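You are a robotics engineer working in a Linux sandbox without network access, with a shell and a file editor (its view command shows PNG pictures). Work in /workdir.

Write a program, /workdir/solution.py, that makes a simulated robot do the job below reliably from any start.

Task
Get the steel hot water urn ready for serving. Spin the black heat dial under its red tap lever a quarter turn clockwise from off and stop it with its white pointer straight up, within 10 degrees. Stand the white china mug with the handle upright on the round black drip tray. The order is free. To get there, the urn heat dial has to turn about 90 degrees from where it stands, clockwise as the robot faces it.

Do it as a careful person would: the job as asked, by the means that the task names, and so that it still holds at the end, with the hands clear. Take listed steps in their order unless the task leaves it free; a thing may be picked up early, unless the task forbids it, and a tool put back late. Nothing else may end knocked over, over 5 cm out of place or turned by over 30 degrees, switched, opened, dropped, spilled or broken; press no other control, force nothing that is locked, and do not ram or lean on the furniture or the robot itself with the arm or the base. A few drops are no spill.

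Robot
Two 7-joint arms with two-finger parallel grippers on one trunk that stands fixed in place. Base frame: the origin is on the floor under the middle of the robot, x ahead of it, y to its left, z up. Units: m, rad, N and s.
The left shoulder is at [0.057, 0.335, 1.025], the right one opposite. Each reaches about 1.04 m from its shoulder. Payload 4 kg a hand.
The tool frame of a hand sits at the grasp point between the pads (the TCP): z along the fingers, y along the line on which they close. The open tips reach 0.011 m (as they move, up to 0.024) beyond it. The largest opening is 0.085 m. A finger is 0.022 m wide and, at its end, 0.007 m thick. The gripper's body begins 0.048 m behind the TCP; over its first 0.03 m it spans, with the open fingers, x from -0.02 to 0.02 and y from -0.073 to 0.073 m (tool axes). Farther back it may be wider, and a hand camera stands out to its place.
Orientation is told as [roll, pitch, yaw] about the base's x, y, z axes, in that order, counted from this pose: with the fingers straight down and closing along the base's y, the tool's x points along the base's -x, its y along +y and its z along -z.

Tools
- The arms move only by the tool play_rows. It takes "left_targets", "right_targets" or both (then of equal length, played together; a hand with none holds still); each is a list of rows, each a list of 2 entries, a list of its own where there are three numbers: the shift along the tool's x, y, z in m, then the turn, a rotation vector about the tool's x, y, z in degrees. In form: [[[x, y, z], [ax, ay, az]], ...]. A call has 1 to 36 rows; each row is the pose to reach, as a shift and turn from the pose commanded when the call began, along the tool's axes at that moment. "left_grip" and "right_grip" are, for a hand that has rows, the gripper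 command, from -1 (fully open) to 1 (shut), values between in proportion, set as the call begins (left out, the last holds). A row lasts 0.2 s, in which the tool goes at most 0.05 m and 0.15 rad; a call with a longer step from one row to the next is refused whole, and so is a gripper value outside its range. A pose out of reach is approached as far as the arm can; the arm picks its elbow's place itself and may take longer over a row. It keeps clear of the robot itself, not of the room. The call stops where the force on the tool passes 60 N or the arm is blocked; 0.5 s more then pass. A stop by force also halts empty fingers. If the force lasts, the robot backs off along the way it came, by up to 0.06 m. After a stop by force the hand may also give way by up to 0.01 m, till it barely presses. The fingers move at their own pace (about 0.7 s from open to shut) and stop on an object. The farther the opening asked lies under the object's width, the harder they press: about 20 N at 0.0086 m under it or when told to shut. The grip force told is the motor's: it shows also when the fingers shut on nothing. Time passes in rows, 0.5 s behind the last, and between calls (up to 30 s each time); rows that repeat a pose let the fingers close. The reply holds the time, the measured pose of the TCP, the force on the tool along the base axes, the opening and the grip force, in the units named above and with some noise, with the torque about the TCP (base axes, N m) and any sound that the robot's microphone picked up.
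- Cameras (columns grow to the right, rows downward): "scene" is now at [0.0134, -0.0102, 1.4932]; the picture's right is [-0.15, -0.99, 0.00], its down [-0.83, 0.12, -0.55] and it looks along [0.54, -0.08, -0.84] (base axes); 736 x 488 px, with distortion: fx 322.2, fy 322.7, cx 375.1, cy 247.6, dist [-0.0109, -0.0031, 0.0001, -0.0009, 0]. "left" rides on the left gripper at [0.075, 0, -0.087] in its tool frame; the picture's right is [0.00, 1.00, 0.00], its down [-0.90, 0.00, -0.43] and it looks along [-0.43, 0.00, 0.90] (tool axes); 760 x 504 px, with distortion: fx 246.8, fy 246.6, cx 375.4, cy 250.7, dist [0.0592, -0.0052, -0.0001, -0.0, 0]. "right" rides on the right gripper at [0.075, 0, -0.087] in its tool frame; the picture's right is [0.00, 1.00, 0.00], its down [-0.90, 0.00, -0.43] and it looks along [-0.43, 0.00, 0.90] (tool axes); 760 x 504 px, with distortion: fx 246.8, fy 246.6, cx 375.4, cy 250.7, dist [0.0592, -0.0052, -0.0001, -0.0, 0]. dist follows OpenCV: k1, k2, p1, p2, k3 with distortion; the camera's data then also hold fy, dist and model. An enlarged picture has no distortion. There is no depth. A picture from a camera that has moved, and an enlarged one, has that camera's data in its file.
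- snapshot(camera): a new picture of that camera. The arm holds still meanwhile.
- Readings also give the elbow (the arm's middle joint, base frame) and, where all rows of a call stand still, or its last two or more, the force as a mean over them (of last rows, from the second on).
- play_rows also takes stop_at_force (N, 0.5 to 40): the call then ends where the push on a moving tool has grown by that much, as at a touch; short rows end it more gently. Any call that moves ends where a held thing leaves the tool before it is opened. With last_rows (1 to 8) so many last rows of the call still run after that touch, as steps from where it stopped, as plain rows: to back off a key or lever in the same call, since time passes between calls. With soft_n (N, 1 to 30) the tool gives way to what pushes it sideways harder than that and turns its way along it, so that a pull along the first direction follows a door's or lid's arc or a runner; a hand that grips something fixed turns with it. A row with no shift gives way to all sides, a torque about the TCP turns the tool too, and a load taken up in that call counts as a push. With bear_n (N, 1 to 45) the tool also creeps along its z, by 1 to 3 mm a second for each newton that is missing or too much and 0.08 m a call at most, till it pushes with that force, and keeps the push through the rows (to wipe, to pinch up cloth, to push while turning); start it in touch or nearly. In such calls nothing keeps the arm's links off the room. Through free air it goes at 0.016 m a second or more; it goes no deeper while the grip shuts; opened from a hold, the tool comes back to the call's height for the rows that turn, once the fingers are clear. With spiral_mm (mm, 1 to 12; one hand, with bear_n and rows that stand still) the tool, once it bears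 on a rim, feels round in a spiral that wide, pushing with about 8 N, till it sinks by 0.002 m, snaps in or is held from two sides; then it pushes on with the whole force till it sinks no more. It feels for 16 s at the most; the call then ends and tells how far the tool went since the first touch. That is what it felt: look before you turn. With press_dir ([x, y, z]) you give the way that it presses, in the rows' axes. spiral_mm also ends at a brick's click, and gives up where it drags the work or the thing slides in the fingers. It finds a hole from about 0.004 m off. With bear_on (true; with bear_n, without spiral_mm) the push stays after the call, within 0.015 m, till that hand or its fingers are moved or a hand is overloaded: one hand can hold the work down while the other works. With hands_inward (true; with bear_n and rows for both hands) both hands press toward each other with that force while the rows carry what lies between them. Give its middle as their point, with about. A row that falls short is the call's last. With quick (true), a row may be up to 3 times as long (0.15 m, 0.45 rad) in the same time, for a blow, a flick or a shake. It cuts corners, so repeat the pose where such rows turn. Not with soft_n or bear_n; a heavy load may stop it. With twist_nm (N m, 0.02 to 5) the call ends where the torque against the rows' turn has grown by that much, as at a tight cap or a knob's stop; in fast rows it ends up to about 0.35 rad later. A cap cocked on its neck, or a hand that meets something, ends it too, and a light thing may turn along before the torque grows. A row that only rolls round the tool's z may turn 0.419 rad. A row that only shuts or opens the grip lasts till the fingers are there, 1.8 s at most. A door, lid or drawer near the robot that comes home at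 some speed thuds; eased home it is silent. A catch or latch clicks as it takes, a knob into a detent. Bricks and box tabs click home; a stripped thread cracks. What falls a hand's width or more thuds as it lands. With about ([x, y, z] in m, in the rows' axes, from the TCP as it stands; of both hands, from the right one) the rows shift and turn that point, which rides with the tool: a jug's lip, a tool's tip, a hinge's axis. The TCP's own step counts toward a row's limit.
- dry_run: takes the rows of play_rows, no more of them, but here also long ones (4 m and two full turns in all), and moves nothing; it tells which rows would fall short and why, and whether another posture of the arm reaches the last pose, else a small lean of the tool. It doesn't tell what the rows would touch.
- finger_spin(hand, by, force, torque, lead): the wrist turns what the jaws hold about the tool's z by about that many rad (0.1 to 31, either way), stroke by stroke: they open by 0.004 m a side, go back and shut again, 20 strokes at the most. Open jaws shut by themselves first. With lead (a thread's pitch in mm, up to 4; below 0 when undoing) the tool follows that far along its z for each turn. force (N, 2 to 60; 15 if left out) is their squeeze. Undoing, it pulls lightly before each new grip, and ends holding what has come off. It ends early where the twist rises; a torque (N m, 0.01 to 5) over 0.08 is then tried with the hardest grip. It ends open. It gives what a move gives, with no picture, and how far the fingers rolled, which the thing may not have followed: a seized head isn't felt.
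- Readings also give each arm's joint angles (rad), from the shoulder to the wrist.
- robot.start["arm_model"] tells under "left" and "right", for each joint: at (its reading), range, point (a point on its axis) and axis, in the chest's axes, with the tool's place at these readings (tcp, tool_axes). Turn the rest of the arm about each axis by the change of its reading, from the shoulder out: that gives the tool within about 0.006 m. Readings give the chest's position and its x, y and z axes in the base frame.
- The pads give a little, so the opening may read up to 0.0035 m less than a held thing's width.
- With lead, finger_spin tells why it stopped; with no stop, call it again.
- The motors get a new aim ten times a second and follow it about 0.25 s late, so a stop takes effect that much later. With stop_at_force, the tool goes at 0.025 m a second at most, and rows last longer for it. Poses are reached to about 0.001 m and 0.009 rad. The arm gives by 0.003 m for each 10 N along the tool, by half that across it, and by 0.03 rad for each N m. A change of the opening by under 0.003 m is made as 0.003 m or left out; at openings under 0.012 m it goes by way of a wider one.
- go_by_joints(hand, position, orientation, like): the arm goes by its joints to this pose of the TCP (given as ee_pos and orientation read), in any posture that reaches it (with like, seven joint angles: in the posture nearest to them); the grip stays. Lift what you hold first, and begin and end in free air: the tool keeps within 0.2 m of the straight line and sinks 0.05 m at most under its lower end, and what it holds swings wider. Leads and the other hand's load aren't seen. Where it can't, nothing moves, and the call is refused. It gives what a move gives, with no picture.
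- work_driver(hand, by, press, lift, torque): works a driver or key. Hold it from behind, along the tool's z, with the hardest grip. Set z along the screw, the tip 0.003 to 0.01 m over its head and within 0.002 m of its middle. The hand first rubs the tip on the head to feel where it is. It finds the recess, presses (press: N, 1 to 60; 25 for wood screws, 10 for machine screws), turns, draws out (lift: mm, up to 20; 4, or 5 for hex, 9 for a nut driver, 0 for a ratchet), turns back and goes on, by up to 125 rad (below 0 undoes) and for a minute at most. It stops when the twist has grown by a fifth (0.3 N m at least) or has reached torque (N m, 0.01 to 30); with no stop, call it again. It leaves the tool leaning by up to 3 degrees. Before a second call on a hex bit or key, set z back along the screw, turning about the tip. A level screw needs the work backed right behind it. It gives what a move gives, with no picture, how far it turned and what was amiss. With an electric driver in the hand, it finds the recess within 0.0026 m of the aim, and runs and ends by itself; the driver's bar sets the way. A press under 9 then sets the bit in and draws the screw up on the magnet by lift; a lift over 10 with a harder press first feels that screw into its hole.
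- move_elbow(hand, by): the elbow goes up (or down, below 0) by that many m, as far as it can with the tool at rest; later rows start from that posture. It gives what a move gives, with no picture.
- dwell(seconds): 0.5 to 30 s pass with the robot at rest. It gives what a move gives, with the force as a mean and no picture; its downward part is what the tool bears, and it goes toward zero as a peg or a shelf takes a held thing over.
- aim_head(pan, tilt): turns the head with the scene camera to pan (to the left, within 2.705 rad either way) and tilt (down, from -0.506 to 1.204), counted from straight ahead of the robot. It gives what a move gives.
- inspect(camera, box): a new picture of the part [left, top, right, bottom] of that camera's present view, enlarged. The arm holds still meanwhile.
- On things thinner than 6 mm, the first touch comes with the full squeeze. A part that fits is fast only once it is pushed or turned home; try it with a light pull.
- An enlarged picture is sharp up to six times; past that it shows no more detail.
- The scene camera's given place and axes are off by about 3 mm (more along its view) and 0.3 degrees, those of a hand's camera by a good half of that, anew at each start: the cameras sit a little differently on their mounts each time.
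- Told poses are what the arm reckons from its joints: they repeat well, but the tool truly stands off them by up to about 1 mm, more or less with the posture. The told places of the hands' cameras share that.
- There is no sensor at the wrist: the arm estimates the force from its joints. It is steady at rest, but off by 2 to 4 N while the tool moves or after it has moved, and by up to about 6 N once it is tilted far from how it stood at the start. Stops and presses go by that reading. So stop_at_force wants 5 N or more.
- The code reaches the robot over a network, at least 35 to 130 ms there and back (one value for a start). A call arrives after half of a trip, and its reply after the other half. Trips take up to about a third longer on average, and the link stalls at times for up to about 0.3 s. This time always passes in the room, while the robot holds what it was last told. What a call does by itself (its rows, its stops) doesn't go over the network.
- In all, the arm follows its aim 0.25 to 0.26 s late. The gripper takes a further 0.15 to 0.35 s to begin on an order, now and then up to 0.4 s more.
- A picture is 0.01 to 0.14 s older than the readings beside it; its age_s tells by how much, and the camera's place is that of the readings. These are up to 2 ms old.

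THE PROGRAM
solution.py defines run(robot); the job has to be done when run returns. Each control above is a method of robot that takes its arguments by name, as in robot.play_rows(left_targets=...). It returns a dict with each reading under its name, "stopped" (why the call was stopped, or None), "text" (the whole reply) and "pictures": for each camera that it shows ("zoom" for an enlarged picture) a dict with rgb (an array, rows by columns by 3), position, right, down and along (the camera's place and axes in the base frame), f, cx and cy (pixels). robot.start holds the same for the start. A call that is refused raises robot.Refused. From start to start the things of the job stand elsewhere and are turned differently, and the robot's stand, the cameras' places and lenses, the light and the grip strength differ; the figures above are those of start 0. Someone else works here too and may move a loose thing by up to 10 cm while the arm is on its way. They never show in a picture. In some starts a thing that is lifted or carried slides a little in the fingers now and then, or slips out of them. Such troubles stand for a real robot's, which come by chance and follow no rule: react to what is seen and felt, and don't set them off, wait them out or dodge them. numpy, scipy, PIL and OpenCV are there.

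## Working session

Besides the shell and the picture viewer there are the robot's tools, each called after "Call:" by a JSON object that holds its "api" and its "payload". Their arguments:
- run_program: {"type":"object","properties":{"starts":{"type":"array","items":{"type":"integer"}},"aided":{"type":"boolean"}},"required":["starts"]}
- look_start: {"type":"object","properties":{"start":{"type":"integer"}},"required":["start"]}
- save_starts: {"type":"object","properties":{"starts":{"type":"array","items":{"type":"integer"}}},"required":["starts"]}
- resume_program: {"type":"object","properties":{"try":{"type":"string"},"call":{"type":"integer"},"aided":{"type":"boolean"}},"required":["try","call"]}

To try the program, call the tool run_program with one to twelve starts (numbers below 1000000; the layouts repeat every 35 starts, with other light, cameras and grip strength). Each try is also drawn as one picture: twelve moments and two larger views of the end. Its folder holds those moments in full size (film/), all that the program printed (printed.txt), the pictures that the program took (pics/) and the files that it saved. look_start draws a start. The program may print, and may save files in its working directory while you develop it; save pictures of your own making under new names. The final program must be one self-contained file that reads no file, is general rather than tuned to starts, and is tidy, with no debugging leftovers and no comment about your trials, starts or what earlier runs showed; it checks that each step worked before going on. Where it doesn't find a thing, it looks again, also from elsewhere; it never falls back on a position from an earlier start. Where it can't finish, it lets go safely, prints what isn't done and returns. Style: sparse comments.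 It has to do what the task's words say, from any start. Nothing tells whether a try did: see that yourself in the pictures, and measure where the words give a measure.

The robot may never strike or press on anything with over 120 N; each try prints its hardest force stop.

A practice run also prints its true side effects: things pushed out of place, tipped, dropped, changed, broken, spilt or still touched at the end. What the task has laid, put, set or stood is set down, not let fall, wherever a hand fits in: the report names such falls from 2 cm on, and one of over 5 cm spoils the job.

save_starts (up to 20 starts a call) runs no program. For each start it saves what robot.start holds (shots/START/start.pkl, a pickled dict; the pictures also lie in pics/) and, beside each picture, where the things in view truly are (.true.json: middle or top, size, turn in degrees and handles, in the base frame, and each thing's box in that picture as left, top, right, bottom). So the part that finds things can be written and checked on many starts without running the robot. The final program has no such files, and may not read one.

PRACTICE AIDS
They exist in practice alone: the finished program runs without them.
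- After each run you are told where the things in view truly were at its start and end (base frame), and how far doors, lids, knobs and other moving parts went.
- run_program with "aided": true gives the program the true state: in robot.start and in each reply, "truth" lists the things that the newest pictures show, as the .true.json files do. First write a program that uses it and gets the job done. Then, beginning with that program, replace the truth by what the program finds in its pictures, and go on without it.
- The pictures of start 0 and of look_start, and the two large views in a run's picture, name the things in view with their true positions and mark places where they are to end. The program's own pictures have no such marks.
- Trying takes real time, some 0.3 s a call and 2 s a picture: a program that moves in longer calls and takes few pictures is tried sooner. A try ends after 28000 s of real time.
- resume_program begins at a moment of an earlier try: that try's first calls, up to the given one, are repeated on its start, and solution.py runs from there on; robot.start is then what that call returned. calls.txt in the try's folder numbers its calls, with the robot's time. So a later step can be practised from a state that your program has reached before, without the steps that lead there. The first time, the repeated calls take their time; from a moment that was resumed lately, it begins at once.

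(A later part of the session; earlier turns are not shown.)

```bash
cd /workdir && ls && cat mk.sh && wc -l src/*.py dev/*.py && cat src/a_head.py
```

```text
dev
mk.sh
pics
runs
shots
solution.py
src
start0
summ.py
#!/bin/bash
# mk.sh [extra dev file]
cd /workdir; cat src/a_head.py src/b_see.py src/c_arm.py src/d_body.py src/e_job.py "$@" > solution.py
  110 src/a_head.py
  257 src/b_see.py
   95 src/c_arm.py
  176 src/d_body.py
  379 src/e_job.py
   57 dev/aid1.py
   20 dev/cam.py
   41 dev/data.py
   79 dev/exp1.py
   39 dev/kin.py
   24 dev/t1.py
   30 dev/t2.py
   16 dev/t3.py
   18 dev/t4.py
   25 dev/t5.py
   19 dev/v1.py
   24 dev/v2.py
   13 dev/v3.py
   24 dev/v4.py
   22 dev/v5.py
 1468 total
"""Set the urn's heat dial with its pointer straight up, then stand the mug on the drip tray."""
from collections import namedtuple
from itertools import product

import cv2
import numpy as np
from scipy import ndimage, optimize
from scipy.spatial.transform import Rotation

UP = np.array([0.0, 0.0, 1.0])
FLAT = np.array([1.0, 1.0, 0.0])
TOOL_DOWN = np.diag([-1.0, 1.0, -1.0])
DEG = np.pi / 180
HANDS = ("right", "left")

# Shapes of the things. Places on the urn are (out, left, up) from the middle of its foot.
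KNOB = np.array([0.146, 0.0, 0.058])
LEVER = np.array([0.179, 0.0, 0.199])
LID_RADIUS, LID_HEIGHT, FOOT_RADIUS = 0.1385, 0.334, 0.135
KNOB_WIDTH, KNOB_DEPTH, POINTER_OUT, POINTER_ARM = 0.030, 0.0125, 0.0045, 0.0088
TRAY_RADIUS, TRAY_HEIGHT = 0.053, 0.0185
MUG_RADIUS, RIM_RADIUS, MUG_HEIGHT, HANDLE_REACH = 0.0405, 0.0384, 0.095, 0.078
# The middle line of the handle: distance from the mug's axis, depth under the rim.
HANDLE_BOW = [(0.048, 0.012), (0.054, 0.013), (0.059, 0.015), (0.064, 0.019), (0.068, 0.025), (0.071, 0.032),
              (0.071, 0.042), (0.067, 0.055), (0.057, 0.068)]
# Upright cylinders that enclose the urn: out, left, radius, bottom, top.
URN_PARTS = np.array([
    [0.0, 0.0, 0.133, 0.0, 0.33], [0.0, 0.0, 0.14, 0.32, 0.365], [0.0, 0.0, 0.03, 0.36, 0.40],
    [0.0, 0.15, 0.045, 0.26, 0.32], [0.0, -0.15, 0.045, 0.26, 0.32], [0.12, 0.0, 0.036, 0.24, 0.31],
    [0.179, 0.0, 0.0075, 0.124, 0.145], [0.179, 0.0, 0.0125, 0.143, 0.175], [0.179, 0.0, 0.009, 0.175, 0.226],
    [0.16, 0.0, 0.012, 0.148, 0.172], [0.135, 0.0, 0.02, 0.14, 0.18]])
MAST = [-0.05, 0.0, 0.05, 0.0, 1.6]

FULL_OPEN = 0.085
HAND_CAMERA = np.array([0.075, 0.0, -0.087])
STILL = [[0.0, 0.0, 0.0], [0.0, 0.0, 0.0]]


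class Trouble(Exception):
    """A step did not work out."""


# ---------------------------------------------------------------- geometry

def norm(v):
    return float(np.linalg.norm(v))


def unit(v):
    return np.asarray(v, float) / norm(v)


def wrap(angle):
    return (angle + np.pi) % (2 * np.pi) - np.pi


def azimuth(v):
    return float(np.arctan2(v[1], v[0]))


def heading(yaw):
    yaw = np.asarray(yaw, float)
    return np.stack([np.cos(yaw), np.sin(yaw), np.zeros_like(yaw)], -1)


def spin(vector):
    return cv2.Rodrigues(np.asarray(vector, float))[0]


def turn_of(matrix):
    return Rotation.from_matrix(matrix).as_rotvec()


def facing(yaw, pitch):
    """Tool axes with the fingers along yaw, pitched down, and the camera on top."""
    z = heading(yaw) * np.cos(pitch) - UP * np.sin(pitch)
    x = heading(yaw) * np.sin(pitch) + UP * np.cos(pitch)
    return np.column_stack([x, np.cross(z, x), z])


def between(start, goal, step=0.04, angle=0.08):
    """Evenly spaced poses after start, up to goal."""
    shift, turn = goal[0] - start[0], turn_of(goal[1] @ start[1].T)
    count = int(max(1, np.ceil(norm(shift) / step), np.ceil(norm(turn) / angle)))
    return [(start[0] + shift * s, spin(turn * s) @ start[1]) for s in np.arange(1, count + 1) / count]


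def raised(pose, height):
    return pose[0] + UP * height, pose[1]


class Urn(namedtuple("Urn", "foot yaw")):
    """The middle of the urn's foot, and the direction in which the dial's axis runs into it."""

    @property
    def axes(self):
        return np.array([-heading(self.yaw), heading(self.yaw + np.pi / 2), UP])

    def at(self, local):
        return self.foot + np.asarray(local) @ self.axes

    def clear_of(self, middles, radius):
        return np.linalg.norm((middles - self.foot)[..., :2], axis=-1) > 0.12 + radius


# The middle of the mug's rim, and the direction of its handle (None if unseen).
Mug = namedtuple("Mug", "rim handle")
DialGrip = namedtuple("DialGrip", "hand lean pitch roll sweep asides")
MugGrip = namedtuple("MugGrip", "hand yaw tilt side")
```

```bash
cd /workdir && cat src/b_see.py
```

```text
# ---------------------------------------------------------------- seeing

class Picture:
    def __init__(self, data):
        self.rgb = np.array(data["rgb"], np.float32)
        self.position = np.array(data["position"], float)
        self.axes = np.array([data["right"], data["down"], data["along"]], float)
        self.focal = np.array([data["f"], data.get("fy", data["f"])], float)
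        self.centre = np.array([data["cx"], data["cy"]], float)
        self.dist = np.array(data.get("dist", np.zeros(5)), float)
        self.hidden = np.zeros(self.rgb.shape[:2], np.uint8)

    def project(self, points):
        local = (points - self.position) @ self.axes.T
        depth = np.maximum(local[..., 2], 1e-4)
        x, y = local[..., 0] / depth, local[..., 1] / depth
        k1, k2, p1, p2, k3 = self.dist
        r2 = np.minimum(x * x + y * y, 4)
        gain = 1 + r2 * (k1 + r2 * (k2 + r2 * k3)) + 2 * (p1 * np.clip(y, -2, 2) + p2 * np.clip(x, -2, 2))
        return np.stack([x * gain + p2 * r2, y * gain + p1 * r2], -1) * self.focal + self.centre

    def ray(self, pixel):
        flat = ((np.asarray(pixel, float) - self.centre) / self.focal).reshape(1, 1, 2)
        return unit(np.r_[cv2.undistortPoints(flat, np.eye(3), self.dist).ravel(), 1] @ self.axes)

    def colours(self, near, blur):
        """Red, green and blue, blurred over that many metres at the point; NaN where hidden."""
        rgb = cv2.GaussianBlur(self.rgb, (0, 0), max(0.5, blur * self.focal[0] / norm(near - self.position)))
        rgb[self.hidden > 0] = np.nan
        return rgb

    def sample(self, image, points):
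        """The image's values where the points (rows by columns by 3) show; NaN outside it."""
        pixels = np.clip(self.project(points), -9, 9999).astype(np.float32)
        return cv2.remap(image, pixels, None, cv2.INTER_LINEAR, borderValue=(np.nan,) * 4)

    def hide(self, points):
        pixels = np.clip(self.project(points), -9999, 9999).astype(np.int32)
        cv2.fillConvexPoly(self.hidden, cv2.convexHull(pixels), 1)

    def hide_hand(self, pose, opening):
        half, tip = opening / 2, tip_reach(opening)
        pad = [(0.013, half - 0.002, tip + 0.002), (0.013, half + 0.009, tip + 0.002),
               (0.013, half - 0.002, tip - 0.04), (0.013, half + 0.015, tip - 0.035)]
        links = [(0.02, half, tip - 0.04), (0.02, half + 0.013, tip - 0.037), (0.02, 0.003, -0.07),
                 (0.009, half + 0.032, tip - 0.048), (0.009, 0.069, tip - 0.087)]
        palm = [(0.016, 0, -0.052), (0.016, 0.03, -0.052), (0.038, 0, -0.085), (0.038, 0.03, -0.085)]
        for part, side in product((pad, links, palm), (1, -1)):
            corners = np.vstack([np.array(part) * [face, side, 1] for face in (1, -1)])
            self.hide(pose[0] + corners @ pose[1].T)

    def hide_mug(self, rim):
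        self.hide(np.vstack([rim + ring(MUG_RADIUS + 0.003, 24), rim - UP * MUG_HEIGHT + ring(MUG_RADIUS, 24)]))


def ring(radius, count):
    return radius * heading(np.arange(count) * 2 * np.pi / count)


def contrast(bright, dark, full):
    """How much the first values exceed the second, from -1 to 1, with 1 at the ratio 1 + full."""
    return np.clip(np.log((bright + 10) / (dark + 10)) / np.log(1 + full), -1, 1)


def warmth(rgb):
    return (rgb[..., 0] - rgb[..., 2]) / (rgb[..., 0] + rgb[..., 2] + 20)


def support(votes, least):
    """The mean of the votes that were cast; if under that share of them were, the rest of it counts as 0."""
    cast = np.isfinite(votes)
    return np.where(cast, votes, 0).sum(-1) / np.maximum(cast.sum(-1), least * votes.shape[-1])


def climb(score, start, steps, halvings=3):
    """A pattern search for the highest score; steps holds one row for each way to move."""
    moves = np.array(list(product((0, -1, 1), repeat=len(steps)))) @ np.array(steps)
    for scale in 0.5 ** np.arange(halvings + 1):
        for _ in range(6):
            values = score(start + moves * scale)
            best = int(np.argmax(values))
            start = start + moves[best] * scale
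            if best == 0:
                break
    return start, float(values[best])


def peaks(score, near, radius, step, count):
    """The best places, some way apart, on a level grid round a point."""
    line = np.arange(-int(radius / step), int(radius / step) + 1) * step
    shifts = np.stack(np.meshgrid(line, line, [0.0]), -1).reshape(-1, 3)
    places = near + shifts[np.linalg.norm(shifts, axis=1) <= radius]
    values = np.concatenate([score(places[k:k + 2000]) for k in range(0, len(places), 2000)])
    for _ in range(count):
        best = places[np.argmax(values)]
        values[np.linalg.norm(places - best, axis=1) < 0.015] = -np.inf
        yield best


def red_spots(picture):
    """The pixels in the middle of the red patches, the strongest first."""
    red, green, blue = np.moveaxis(cv2.GaussianBlur(picture.rgb, (0, 0), 0.8), -1, 0)
    redness = np.minimum(red - green, red - 2 * green + blue)
    labels, count = ndimage.label((redness > 0.22 * red + 8) & (blue < 0.7 * red))
    index = np.arange(1, count + 1)
    strongest = np.argsort(-ndimage.sum(redness, labels, index))[:4]
    return [np.array(ndimage.center_of_mass(labels == index[k])[::-1]) for k in strongest]


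def urn_behind(picture, lever):
    """The urn whose tap lever lies on this ray, and how well its lid, label and gauge match."""
    rgb = picture.colours(picture.position + lever, 0.001)
    light, white = rgb.mean(-1), rgb.min(-1)
    label = [(0.131 * np.cos(a), 0.131 * np.sin(a), z) for a in (-0.3, -0.2, 0.2, 0.3) for z in (0.045, 0.07)]
    beside = [(0.131 * np.cos(a), 0.131 * np.sin(a), z) for a in (-0.6, -0.5, 0.5, 0.6) for z in (0.045, 0.07)]
    gauge = [(0.143, 0.012 * np.cos(a), 0.276 + 0.012 * np.sin(a)) for a in np.arange(8) * np.pi / 4]

    def places(guesses, local):
        distance, yaw = guesses[:, :1, None], guesses[:, 1:2]
        out, left, up = (np.asarray(local) - LEVER).T[..., None]
        return picture.position + lever * distance - out * heading(yaw) + left * heading(yaw + np.pi / 2) + up * UP

    def score(guesses, count=48, gap=0.008):
        def read(image, local):
            return picture.sample(image, places(guesses, local))
        lid, around = (read(light, ring(LID_RADIUS + k * gap, count) + UP * LID_HEIGHT) for k in (-1, 1))
        dark = read(light, label)
        return (0.6 * support(contrast(around, lid, 1.5), 0.7) + 0.2 * support(contrast(read(light, beside), dark, 1), 1)
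                + 0.2 * support(contrast(read(white, gauge), dark, 1.5), 1))

    guesses = np.array(list(product(np.geomspace(0.4, 1.6, 100), azimuth(lever) + np.arange(-70, 71, 2) * DEG)))
    guess, value = climb(score, guesses[np.argmax(score(guesses))], [(0.006, 0), (0, DEG)])
    return Urn(places(guess[None], [(0, 0, 0)])[0, 0], guess[1]), value


def find_urn(picture):
    """The urn, from its red lever and the outlines of its black lid and foot; None if there is none."""
    for spot in red_spots(picture):
        lever = picture.ray(spot)
        urn, value = urn_behind(picture, lever)
        if value > 0.6:
            break
    else:
        return None
    light = picture.colours(urn.foot, 0.0012).mean(-1)
    front = heading(azimuth(picture.position - urn.foot) + np.linspace(-1.3, 1.3, 60))

    def outline(feet):
        lid, around = (picture.sample(light, feet[:, None] + ring(LID_RADIUS + k, 120) + UP * LID_HEIGHT)
                       for k in (-0.002, 0.002))
        band, table = (picture.sample(light, feet[:, None] + front * (FOOT_RADIUS + k)) for k in (-0.0025, 0.0025))
        return support(contrast(around, lid, 3), 0.7) + support(contrast(table, band, 3), 0.7)

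    line = urn.foot + UP * LID_HEIGHT - picture.position
    starts = [climb(outline, urn.foot + line * k, [*(0.002 * picture.axes[:2]), 0.006 * line]) for k in (-0.02, 0, 0.02)]
    foot = max(starts, key=lambda pair: pair[1])[0]
    ray = picture.position + lever * (norm(urn.at(LEVER) - picture.position) + np.linspace(-0.05, 0.05, 101)[:, None])
    miss = np.hypot(np.linalg.norm((ray - foot)[:, :2], axis=1) - LEVER[0], ray[:, 2] - foot[2] - LEVER[2])
    return Urn(foot, azimuth(foot - ray[np.argmin(miss)])), value, miss.min(), ray[np.argmin(miss)]


def find_pointer(picture, urn, radius):
    """The middle of the white bar on the knob's face, and its angle clockwise from straight up."""
    face = urn.at(KNOB + [POINTER_OUT, 0, 0])
    white = picture.colours(face, 0.0003).min(-1)

    def read(guesses, along, across):
        right, up, angle = guesses.T[..., None]
        right = right + POINTER_ARM * np.sin(angle) + along * np.sin(angle) + across * np.cos(angle)
        up = up + POINTER_ARM * np.cos(angle) + along * np.cos(angle) - across * np.sin(angle)
        return picture.sample(white, face - right[..., None] * urn.axes[1] + up[..., None] * UP)

    def shape(guesses):
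        along = np.linspace(-0.004, 0.004, 7)
        bar = read(guesses, along, 0)
        sides = np.max([read(guesses, along, across) for across in (-0.004, -0.0027, 0.0027, 0.004)], 0)
        ends = read(guesses, np.array([-0.007, 0.007]), 0)
        plain = read(guesses, *np.array(list(product(np.linspace(-0.007, -0.016, 6), np.linspace(-0.007, 0.007, 7)))).T)
        parts = (contrast(bar, sides, 1).mean(1), contrast(bar[:, [0, -1]], ends, 1).mean(1),
                 contrast(bar.min(1), plain.max(1), 0.8), bar.min(1) / (bar.max(1) + 1))
        return np.nan_to_num(np.prod(np.maximum(parts, 0), 0)) ** 0.5

    def edges(guesses):
        along, across = np.linspace(-0.0045, 0.0045, 13), np.array([-0.0005, 0, 0.0005])
        steps = [read(guesses, along, k * 0.0008) - read(guesses, along, k * 0.0017) for k in (-1, 1)]
        steps += [read(guesses, k * 0.0046, across) - read(guesses, k * 0.006, across) for k in (-1, 1)]
        return support(np.hstack(steps), 1)

    line = np.arange(-radius, radius + 1e-6, 0.001)
    grids = [np.array(list(product(line, line, [angle]))) for angle in np.arange(-130, 46, 10) * DEG]
    guess = max((grid[np.argmax(shape(grid))] for grid in grids), key=lambda best: shape(best[None])[0])
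    way = np.array([np.sin(guess[2]), np.cos(guess[2]), 0])
    turn = np.array([-POINTER_ARM * way[1], POINTER_ARM * way[0], 1]) * 3 * DEG
    guess, _ = climb(edges, guess, [way * 0.0005, np.cross(way, UP) * 0.0003, turn])
    right, up, angle = guess
    return face + pointing(urn, angle) - right * urn.axes[1] + up * UP, angle, shape(guess[None])[0]


def pointing(urn, angle):
    return POINTER_ARM * (UP * np.cos(angle) - urn.axes[1] * np.sin(angle))


def find_rim(picture, near, radius, urn):
    """The middle of the mug's rim: a thin white ring of the right size with no wood inside it."""
    rgb = picture.colours(near, 0.0007)
    white, bare = rgb.min(-1), np.clip((0.3 - warmth(rgb)) / 0.1, 0, 1)

    def score(middles, count=72, gap=0.0042, full=0.4):
        inner, mid, outer = (middles[:, None] + ring(RIM_RADIUS + k * gap, count) for k in (-1, 0, 1))
        top = picture.sample(white, mid)
        ridge = contrast(top, picture.sample(white, inner), full) + contrast(top, picture.sample(white, outer), full)
        return support(ridge / 2 * picture.sample(bare, inner), 0.5) * urn.clear_of(middles, MUG_RADIUS)

    found = []
    for place in peaks(lambda middles: score(middles, 32, 0.0055), near, radius, 0.003, 5):
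        steps = [(0.001, 0, 0), (0, 0.001, 0), 0.02 * (picture.position - place)]
        place, value = climb(score, place, steps, 1)
        found.append((climb(lambda middles: score(middles, gap=0.003, full=3), place, np.divide(steps, 2))[0], value))
    rim, value = max(found, key=lambda pair: pair[1])
    return rim, value


def find_handle(picture, rim):
    """The direction of the mug's handle: a pale bow that stands out from the mug's outline."""
    rgb = picture.colours(rim, 0.001)
    white, pale = rgb.min(-1), np.clip((0.3 - warmth(rgb)) / 0.1, 0, 1)
    yaws = np.arange(0, 360, 3) * DEG
    reach, drop = np.array(HANDLE_BOW).T[..., None]
    bow = rim + heading(yaws)[:, None] * reach - UP * drop
    along = np.gradient(bow, axis=1)
    across = np.cross(bow - picture.position, along)
    across *= 0.011 / np.linalg.norm(across, axis=-1, keepdims=True)
    sides = np.fmax(picture.sample(white, bow + across), picture.sample(white, bow - across))
    values = support(contrast(picture.sample(white, bow), sides, 1) * picture.sample(pale, bow), 0.4)
    values = ndimage.uniform_filter1d(values, 3, mode="wrap")
    return yaws[np.argmax(values)], values.max(), values


def find_tray(picture, near, radius, urn):
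    """The middle of the tray's top: a dark, colourless disc of the right size on the wood."""
    rgb = picture.colours(near, 0.001)
    wood, red = np.maximum(rgb[..., 0] - rgb[..., 2], 0), rgb[..., 0].copy()

    def score(middles, count=72, gap=0.003):
        ways = ring(1, count)
        edge = middles[:, None] + ways * TRAY_RADIUS
        edge -= UP * TRAY_HEIGHT * (((picture.position - edge) * ways).sum(-1, keepdims=True) > 0)
        inner, outer = edge - ways * gap, edge + ways * gap
        votes = np.minimum(contrast(picture.sample(wood, outer), picture.sample(wood, inner), 2.5),
                           contrast(picture.sample(red, outer), picture.sample(red, inner), 1.5))
        return support(votes, 0.45) * urn.clear_of(middles, TRAY_RADIUS)

    found = [climb(score, place, [(0.002, 0, 0), (0, 0.002, 0)])
             for place in peaks(lambda middles: score(middles, 32, 0.005), near, radius, 0.005, 3)]
    tray, value = max(found, key=lambda pair: pair[1])
    return tray, value
```

```bash
cd /workdir && cat src/c_arm.py src/d_body.py
```

```text
# ---------------------------------------------------------------- arms and clearance

def tip_reach(opening):
    return 0.024 - 0.013 * (opening / FULL_OPEN) ** 2.5


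def hand_balls(opening, tips=True):
    """Balls (x, y, z, radius) in the tool frame that outline the hand."""
    half, tip = opening / 2, tip_reach(opening)
    balls = [(0, 0, z, 0.04) for z in (-0.105, -0.13)] + [(0, 0, z, 0.047) for z in (-0.17, -0.215, -0.26, -0.31)]
    balls += [(0.081, 0, -0.098, 0.015), (0.086, 0, -0.082, 0.001), (0.064, 0, -0.092, 0.001)]
    for s in (-1, 1):
        balls += [(0, s * 0.02, -0.068, 0.02), (0.062, s * 0.024, -0.15, 0.027)]
        balls += [(x, s * 0.0125, z, 0.001) for x, z in ((0.086, -0.082), (0.097, -0.104), (0.064, -0.092))]
        balls += [(-0.052, s * 0.018, z, 0.001) for z in (-0.087, -0.105, -0.125)]
        for x in (-0.008, 0.008):
            balls += [(x, s * 0.059, tip - 0.089, 0.008), (x, s * (half + 0.025), tip - 0.052, 0.008),
                      (x, s * (half + 0.012), tip - 0.036, 0.008)]
            if tips:
                balls += [(x, s * (half + 0.0035), tip - back, 0.004) for back in (0.004, 0.018)]
    return np.array(balls)


def placed(balls, pose):
    return np.c_[balls[:, :3] @ pose[1].T + pose[0], balls[:, 3]]


def gap_to(balls, floor, cylinders):
    """The least distance from the balls to a level floor and to upright cylinders."""
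    aside = np.hypot(balls[:, :1] - cylinders[:, 0], balls[:, 1:2] - cylinders[:, 1]) - cylinders[:, 2]
    above = np.maximum(cylinders[:, 3] - balls[:, 2:3], balls[:, 2:3] - cylinders[:, 4])
    apart = np.hypot(np.maximum(aside, 0), np.maximum(above, 0)) + np.minimum(np.maximum(aside, above), 0)
    return float((np.minimum(apart.min(1), balls[:, 2] - floor) - balls[:, 3]).min())


class Arm:
    """The kinematics of one arm, in the base frame."""

    def __init__(self, start, hand):
        model, chest = start["arm_model"][hand], np.array(start["chest axes"]).T
        origin = np.array(start["chest position"])
        self.zero = np.array(model["at"])
        self.low, self.high = np.array(model["range"]).T
        self.points = np.array(model["point"]) @ chest.T + origin
        self.axes = np.array([unit(axis) for axis in model["axis"]]) @ chest.T
        self.tool = chest @ model["tcp"] + origin, chest @ np.array(model["tool_axes"]).T
        self.shoulder = self.points[1]
        self.outward = np.sign(self.shoulder[1])
        self.hand_length = norm(self.tool[0] - self.points[5])
        self.reach = norm(self.points[3] - self.points[1]) + norm(self.points[5] - self.points[3])

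    def chain(self, joints):
        turn, shift, points, axes = np.eye(3), np.zeros(3), [], []
        for point, axis, angle in zip(self.points, self.axes, joints - self.zero):
            points.append(turn @ point + shift)
            axes.append(turn @ axis)
            turn = turn @ spin(axis * angle)
            shift = points[-1] - turn @ point
        return (turn @ self.tool[0] + shift, turn @ self.tool[1]), np.array(points), np.array(axes)

    def balls(self, joints, opening, tips=True):
        pose, points, _ = self.chain(joints)
        links = np.vstack([np.linspace(points[1], points[3], 8), np.linspace(points[3], points[5], 6)])
        return np.vstack([np.c_[links, np.full(len(links), 0.05)], placed(hand_balls(opening, tips), pose)])

    def solve(self, pose, joints):
        """Joint angles near the given ones that reach the pose, or None."""
        joints = np.array(joints, float)
        for _ in range(40):
            (position, axes), points, joint_axes = self.chain(joints)
            error = np.r_[pose[0] - position, 0.3 * cv2.Rodrigues(pose[1] @ axes.T)[0].ravel()]
            if norm(error) < 3e-4:
                return joints
            jacobian = np.vstack([np.cross(joint_axes, position - points).T, 0.3 * joint_axes.T])
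            step = jacobian.T @ np.linalg.solve(jacobian @ jacobian.T + 1e-4 * np.eye(6), error)
            joints = np.clip(joints + step * min(1, 0.4 / np.abs(step).max()), self.low + 0.05, self.high - 0.05)
        return None

    def slack(self, joints):
        return float(np.minimum(joints - self.low, self.high - joints).min())

    def posture(self, pose):
        """An elbow-up posture that reaches the pose, or None."""
        wrist = pose[0] - pose[1][:, 2] * self.hand_length - self.shoulder
        if norm(wrist) > self.reach:
            return None
        swing = azimuth(wrist) * self.axes[0][2]
        found = [self.solve(pose, [swing, 0.9, 0, 1.6, 0, bend, 0]) for bend in (0.8, -1.0)]
        found = [q for q in found if q is not None and abs(q[2]) < 1.0]
        return min(found, key=lambda q: abs(q[4]) + abs(q[2]) + 0.3 * abs(q[6]), default=None)

    def tucked(self, direction, roll=0.0):
        """The hand drawn in close to the shoulder, fingers down."""
        return np.array([direction * self.axes[0][2], -0.05, 0, 1.95, 0, 1.24, roll])

# ---------------------------------------------------------------- moving the robot

class Body:
    """Moves and looks, with what is known of the table's things."""

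    def __init__(self, robot):
        self.robot, self.now = robot, dict(robot.start)
        self.arms = {hand: Arm(robot.start, hand) for hand in HANDS}
        self.head = Picture(robot.start["pictures"]["scene"])
        self.urn = self.tray = self.mug = None
        self.out = set()

    def pose(self, hand):
        turn = Rotation.from_euler("xyz", self.now[hand + "_orientation"]).as_matrix()
        return np.array(self.now[hand + "_ee_pos"]), turn @ TOOL_DOWN

    def joints(self, hand):
        return np.array(self.now[hand + "_joint angles"])

    def opening(self, hand):
        return self.now[hand + "_width"]

    def force(self, hand):
        return np.array(self.now[hand + "_ft_force"])

    def obstacles(self, mug=True):
        base = self.urn.foot[2]
        middles = self.urn.at(URN_PARTS[:, :3] * FLAT)[:, :2]
        parts = [MAST, *np.c_[middles, URN_PARTS[:, 2], URN_PARTS[:, 3:] + base]]
        if self.tray is not None:
            parts.append([*self.tray[:2], TRAY_RADIUS, base, base + TRAY_HEIGHT])
        if mug and self.mug is not None:
            rim, handle = self.mug
            if handle is None:
                parts.append([*rim[:2], HANDLE_REACH, base, rim[2]])
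            else:
                parts += [[*rim[:2], MUG_RADIUS, base, rim[2]], [*(rim + 0.06 * heading(handle))[:2], 0.02, base, rim[2]]]
        return np.array(parts)

    def clearance(self, hand, joints, opening=FULL_OPEN, mug=True, tips=True):
        balls = self.arms[hand].balls(joints, opening, tips)
        other = HANDS[1 - HANDS.index(hand)]
        far = self.arms[other].balls(self.joints(other), FULL_OPEN)
        far = np.vstack([far, [[*(self.arms[other].shoulder - UP * down), 0.05] for down in (0.07, 0.14, 0.21)]])
        apart = np.linalg.norm(balls[:, None, :3] - far[:, :3], axis=2) - balls[:, 3:] - far[:, 3]
        return min(gap_to(balls, self.urn.foot[2], self.obstacles(mug)), apart.min() - 0.02)

    def follow(self, hand, joints, poses, slack=0.3, gap=0.01, **shape):
        """The posture in which the arm ends after these poses, or None if one is awkward or too tight."""
        arm = self.arms[hand]
        for pose in poses:
            joints = None if joints is None else arm.solve(pose, joints)
            if joints is None or arm.slack(joints) < slack or self.clearance(hand, joints, **shape) < gap:
                return None
        return joints

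    def play(self, hand, rows, opening=None, **options):
        if opening is not None:
            options[hand + "_grip"] = float(np.clip(1 - 2 * opening / FULL_OPEN, -1, 1))
        self.now.update(self.robot.play_rows(**{hand + "_targets": rows}, **options))
        return self.now["stopped"]

    def grip(self, hand, opening):
        self.play(hand, [STILL] * 6, opening)

    def trace(self, hand, poses, **options):
        """Runs through the poses and settles; gives the reason if the robot stopped early."""
        poses = poses + poses[-1:] * 2
        for first in range(0, len(poses), 36):
            position, axes = self.pose(hand)
            rows = [[(axes.T @ (p - position)).tolist(), (turn_of(axes.T @ a) / DEG).tolist()]
                    for p, a in poses[first:first + 36]]
            if self.play(hand, rows, **options):
                return self.now["stopped"]
        return None

    def off(self, hand, goal):
        position, axes = self.pose(hand)
        return max(norm(goal[0] - position), 0.15 * norm(turn_of(axes.T @ goal[1])))

    def move(self, hand, goal, step=0.03, within=0.003, **options):
        """A straight move through free air."""
        for _ in range(3):
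            stopped = self.trace(hand, between(self.pose(hand), goal, step), **options)
            if stopped:
                raise Trouble(f"the {hand} hand was stopped: {stopped}")
            if self.off(hand, goal) < within:
                return
        if self.off(hand, goal) > 0.006:
            raise Trouble(f"the {hand} hand does not reach its goal")

    def feel(self, hand, goal, force, step=0.003):
        """A slow straight move that ends at a touch; tells whether there was one."""
        return bool(self.trace(hand, between(self.pose(hand), goal, step), stop_at_force=force))

    def swing(self, hand, joints):
        pose = self.arms[hand].chain(joints)[0]
        angles = Rotation.from_matrix(pose[1] @ TOOL_DOWN).as_euler("xyz")
        self.now.update(self.robot.go_by_joints(hand=hand, position=pose[0].tolist(), orientation=angles.tolist(),
                                                like=joints.tolist()))
        if self.now["stopped"] or self.off(hand, pose) > 0.02:
            raise Trouble(f"the {hand} arm did not get to its posture: {self.now['stopped']}")

    def tuck_for(self, hand, joints):
        """The drawn-in posture from which the arm gets to and from these joint angles most freely."""
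        arm = self.arms[hand]
        direction = azimuth(arm.chain(joints)[1][5] - arm.shoulder)
        options = [arm.tucked(arm.outward * np.clip(arm.outward * direction + aside, -0.7, 1.4))
                   for aside in (0, -0.3, 0.3, -0.6, 0.6)]
        gaps = [min(self.clearance(hand, q) for q in np.linspace(tuck, joints, 16)) for tuck in options]
        best = int(np.argmax(np.minimum(gaps, 0.035)))
        return options[best], gaps[best]

    def route(self, hand, pose):
        """The postures by which the parked arm gets to the pose, or None."""
        joints = self.arms[hand].posture(pose)
        tuck, gap = (None, 0) if joints is None else self.tuck_for(hand, joints)
        return (tuck, joints) if gap > 0.02 else None

    def reach_out(self, hand, pose):
        """From the side of the trunk, round at short radius, then out to the pose."""
        tuck, joints = self.route(hand, pose)
        self.swing(hand, tuck)
        self.out.add(hand)
        self.swing(hand, joints)

    def park(self, hand):
        """Draws the hand in, then swings it to the side of the trunk, out of the head's view."""
        arm = self.arms[hand]
        if hand in self.out:
            self.swing(hand, self.tuck_for(hand, self.joints(hand))[0])
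            self.out.remove(hand)
        position, axes = self.pose(hand)
        away = (position - arm.shoulder) * FLAT
        if norm(away) > 0.32:
            inside = arm.shoulder * FLAT + 0.3 * unit(away) + UP * max(position[2], arm.shoulder[2])
            self.trace(hand, between((position, axes), (inside, axes)))
        side = arm.tucked(1.4 * arm.outward, np.copysign(1.5, self.joints(hand)[6]))
        if self.off(hand, arm.chain(side)[0]) > 0.02:
            self.swing(hand, side)

    def picture(self, camera):
        self.now.update(self.robot.snapshot(camera=camera))
        picture = Picture(self.now["pictures"][camera])
        if camera == "scene":
            self.head = picture
        return picture

    def view(self, camera):
        """The camera as it stands now, without a new picture."""
        if camera == "scene":
            return self.head
        hand = Picture(self.robot.start["pictures"][camera])
        start = Rotation.from_euler("xyz", self.robot.start[camera + "_orientation"]).as_matrix() @ TOOL_DOWN
        position, axes = self.pose(camera)
        hand.position, hand.axes = position + axes @ HAND_CAMERA, hand.axes @ start @ axes.T
        return hand

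    def close_up(self, camera, point, radius):
        """An enlarged picture of a ball round the point."""
        view = self.view(camera)
        pixels = view.project(point + radius * np.vstack([view.axes, -view.axes]))
        size = np.array(view.rgb.shape[1::-1])
        low = np.clip(np.nanmin(pixels, 0), 0, size - 40)
        high = np.clip(np.nanmax(pixels, 0), low + 40, size)
        self.now.update(self.robot.inspect(camera=camera, box=[int(v) for v in (*low, *high)]))
        return Picture(self.now["pictures"]["zoom"])

    def aim(self, pan, tilt):
        self.now.update(self.robot.aim_head(pan=float(np.clip(pan, -2.6, 2.6)), tilt=float(np.clip(tilt, -0.4, 1.2))))
        return self.picture("scene")

    def look_at(self, point):
        line = point - self.head.position
        return self.aim(azimuth(line), np.arctan2(-line[2], norm(line[:2])))
```

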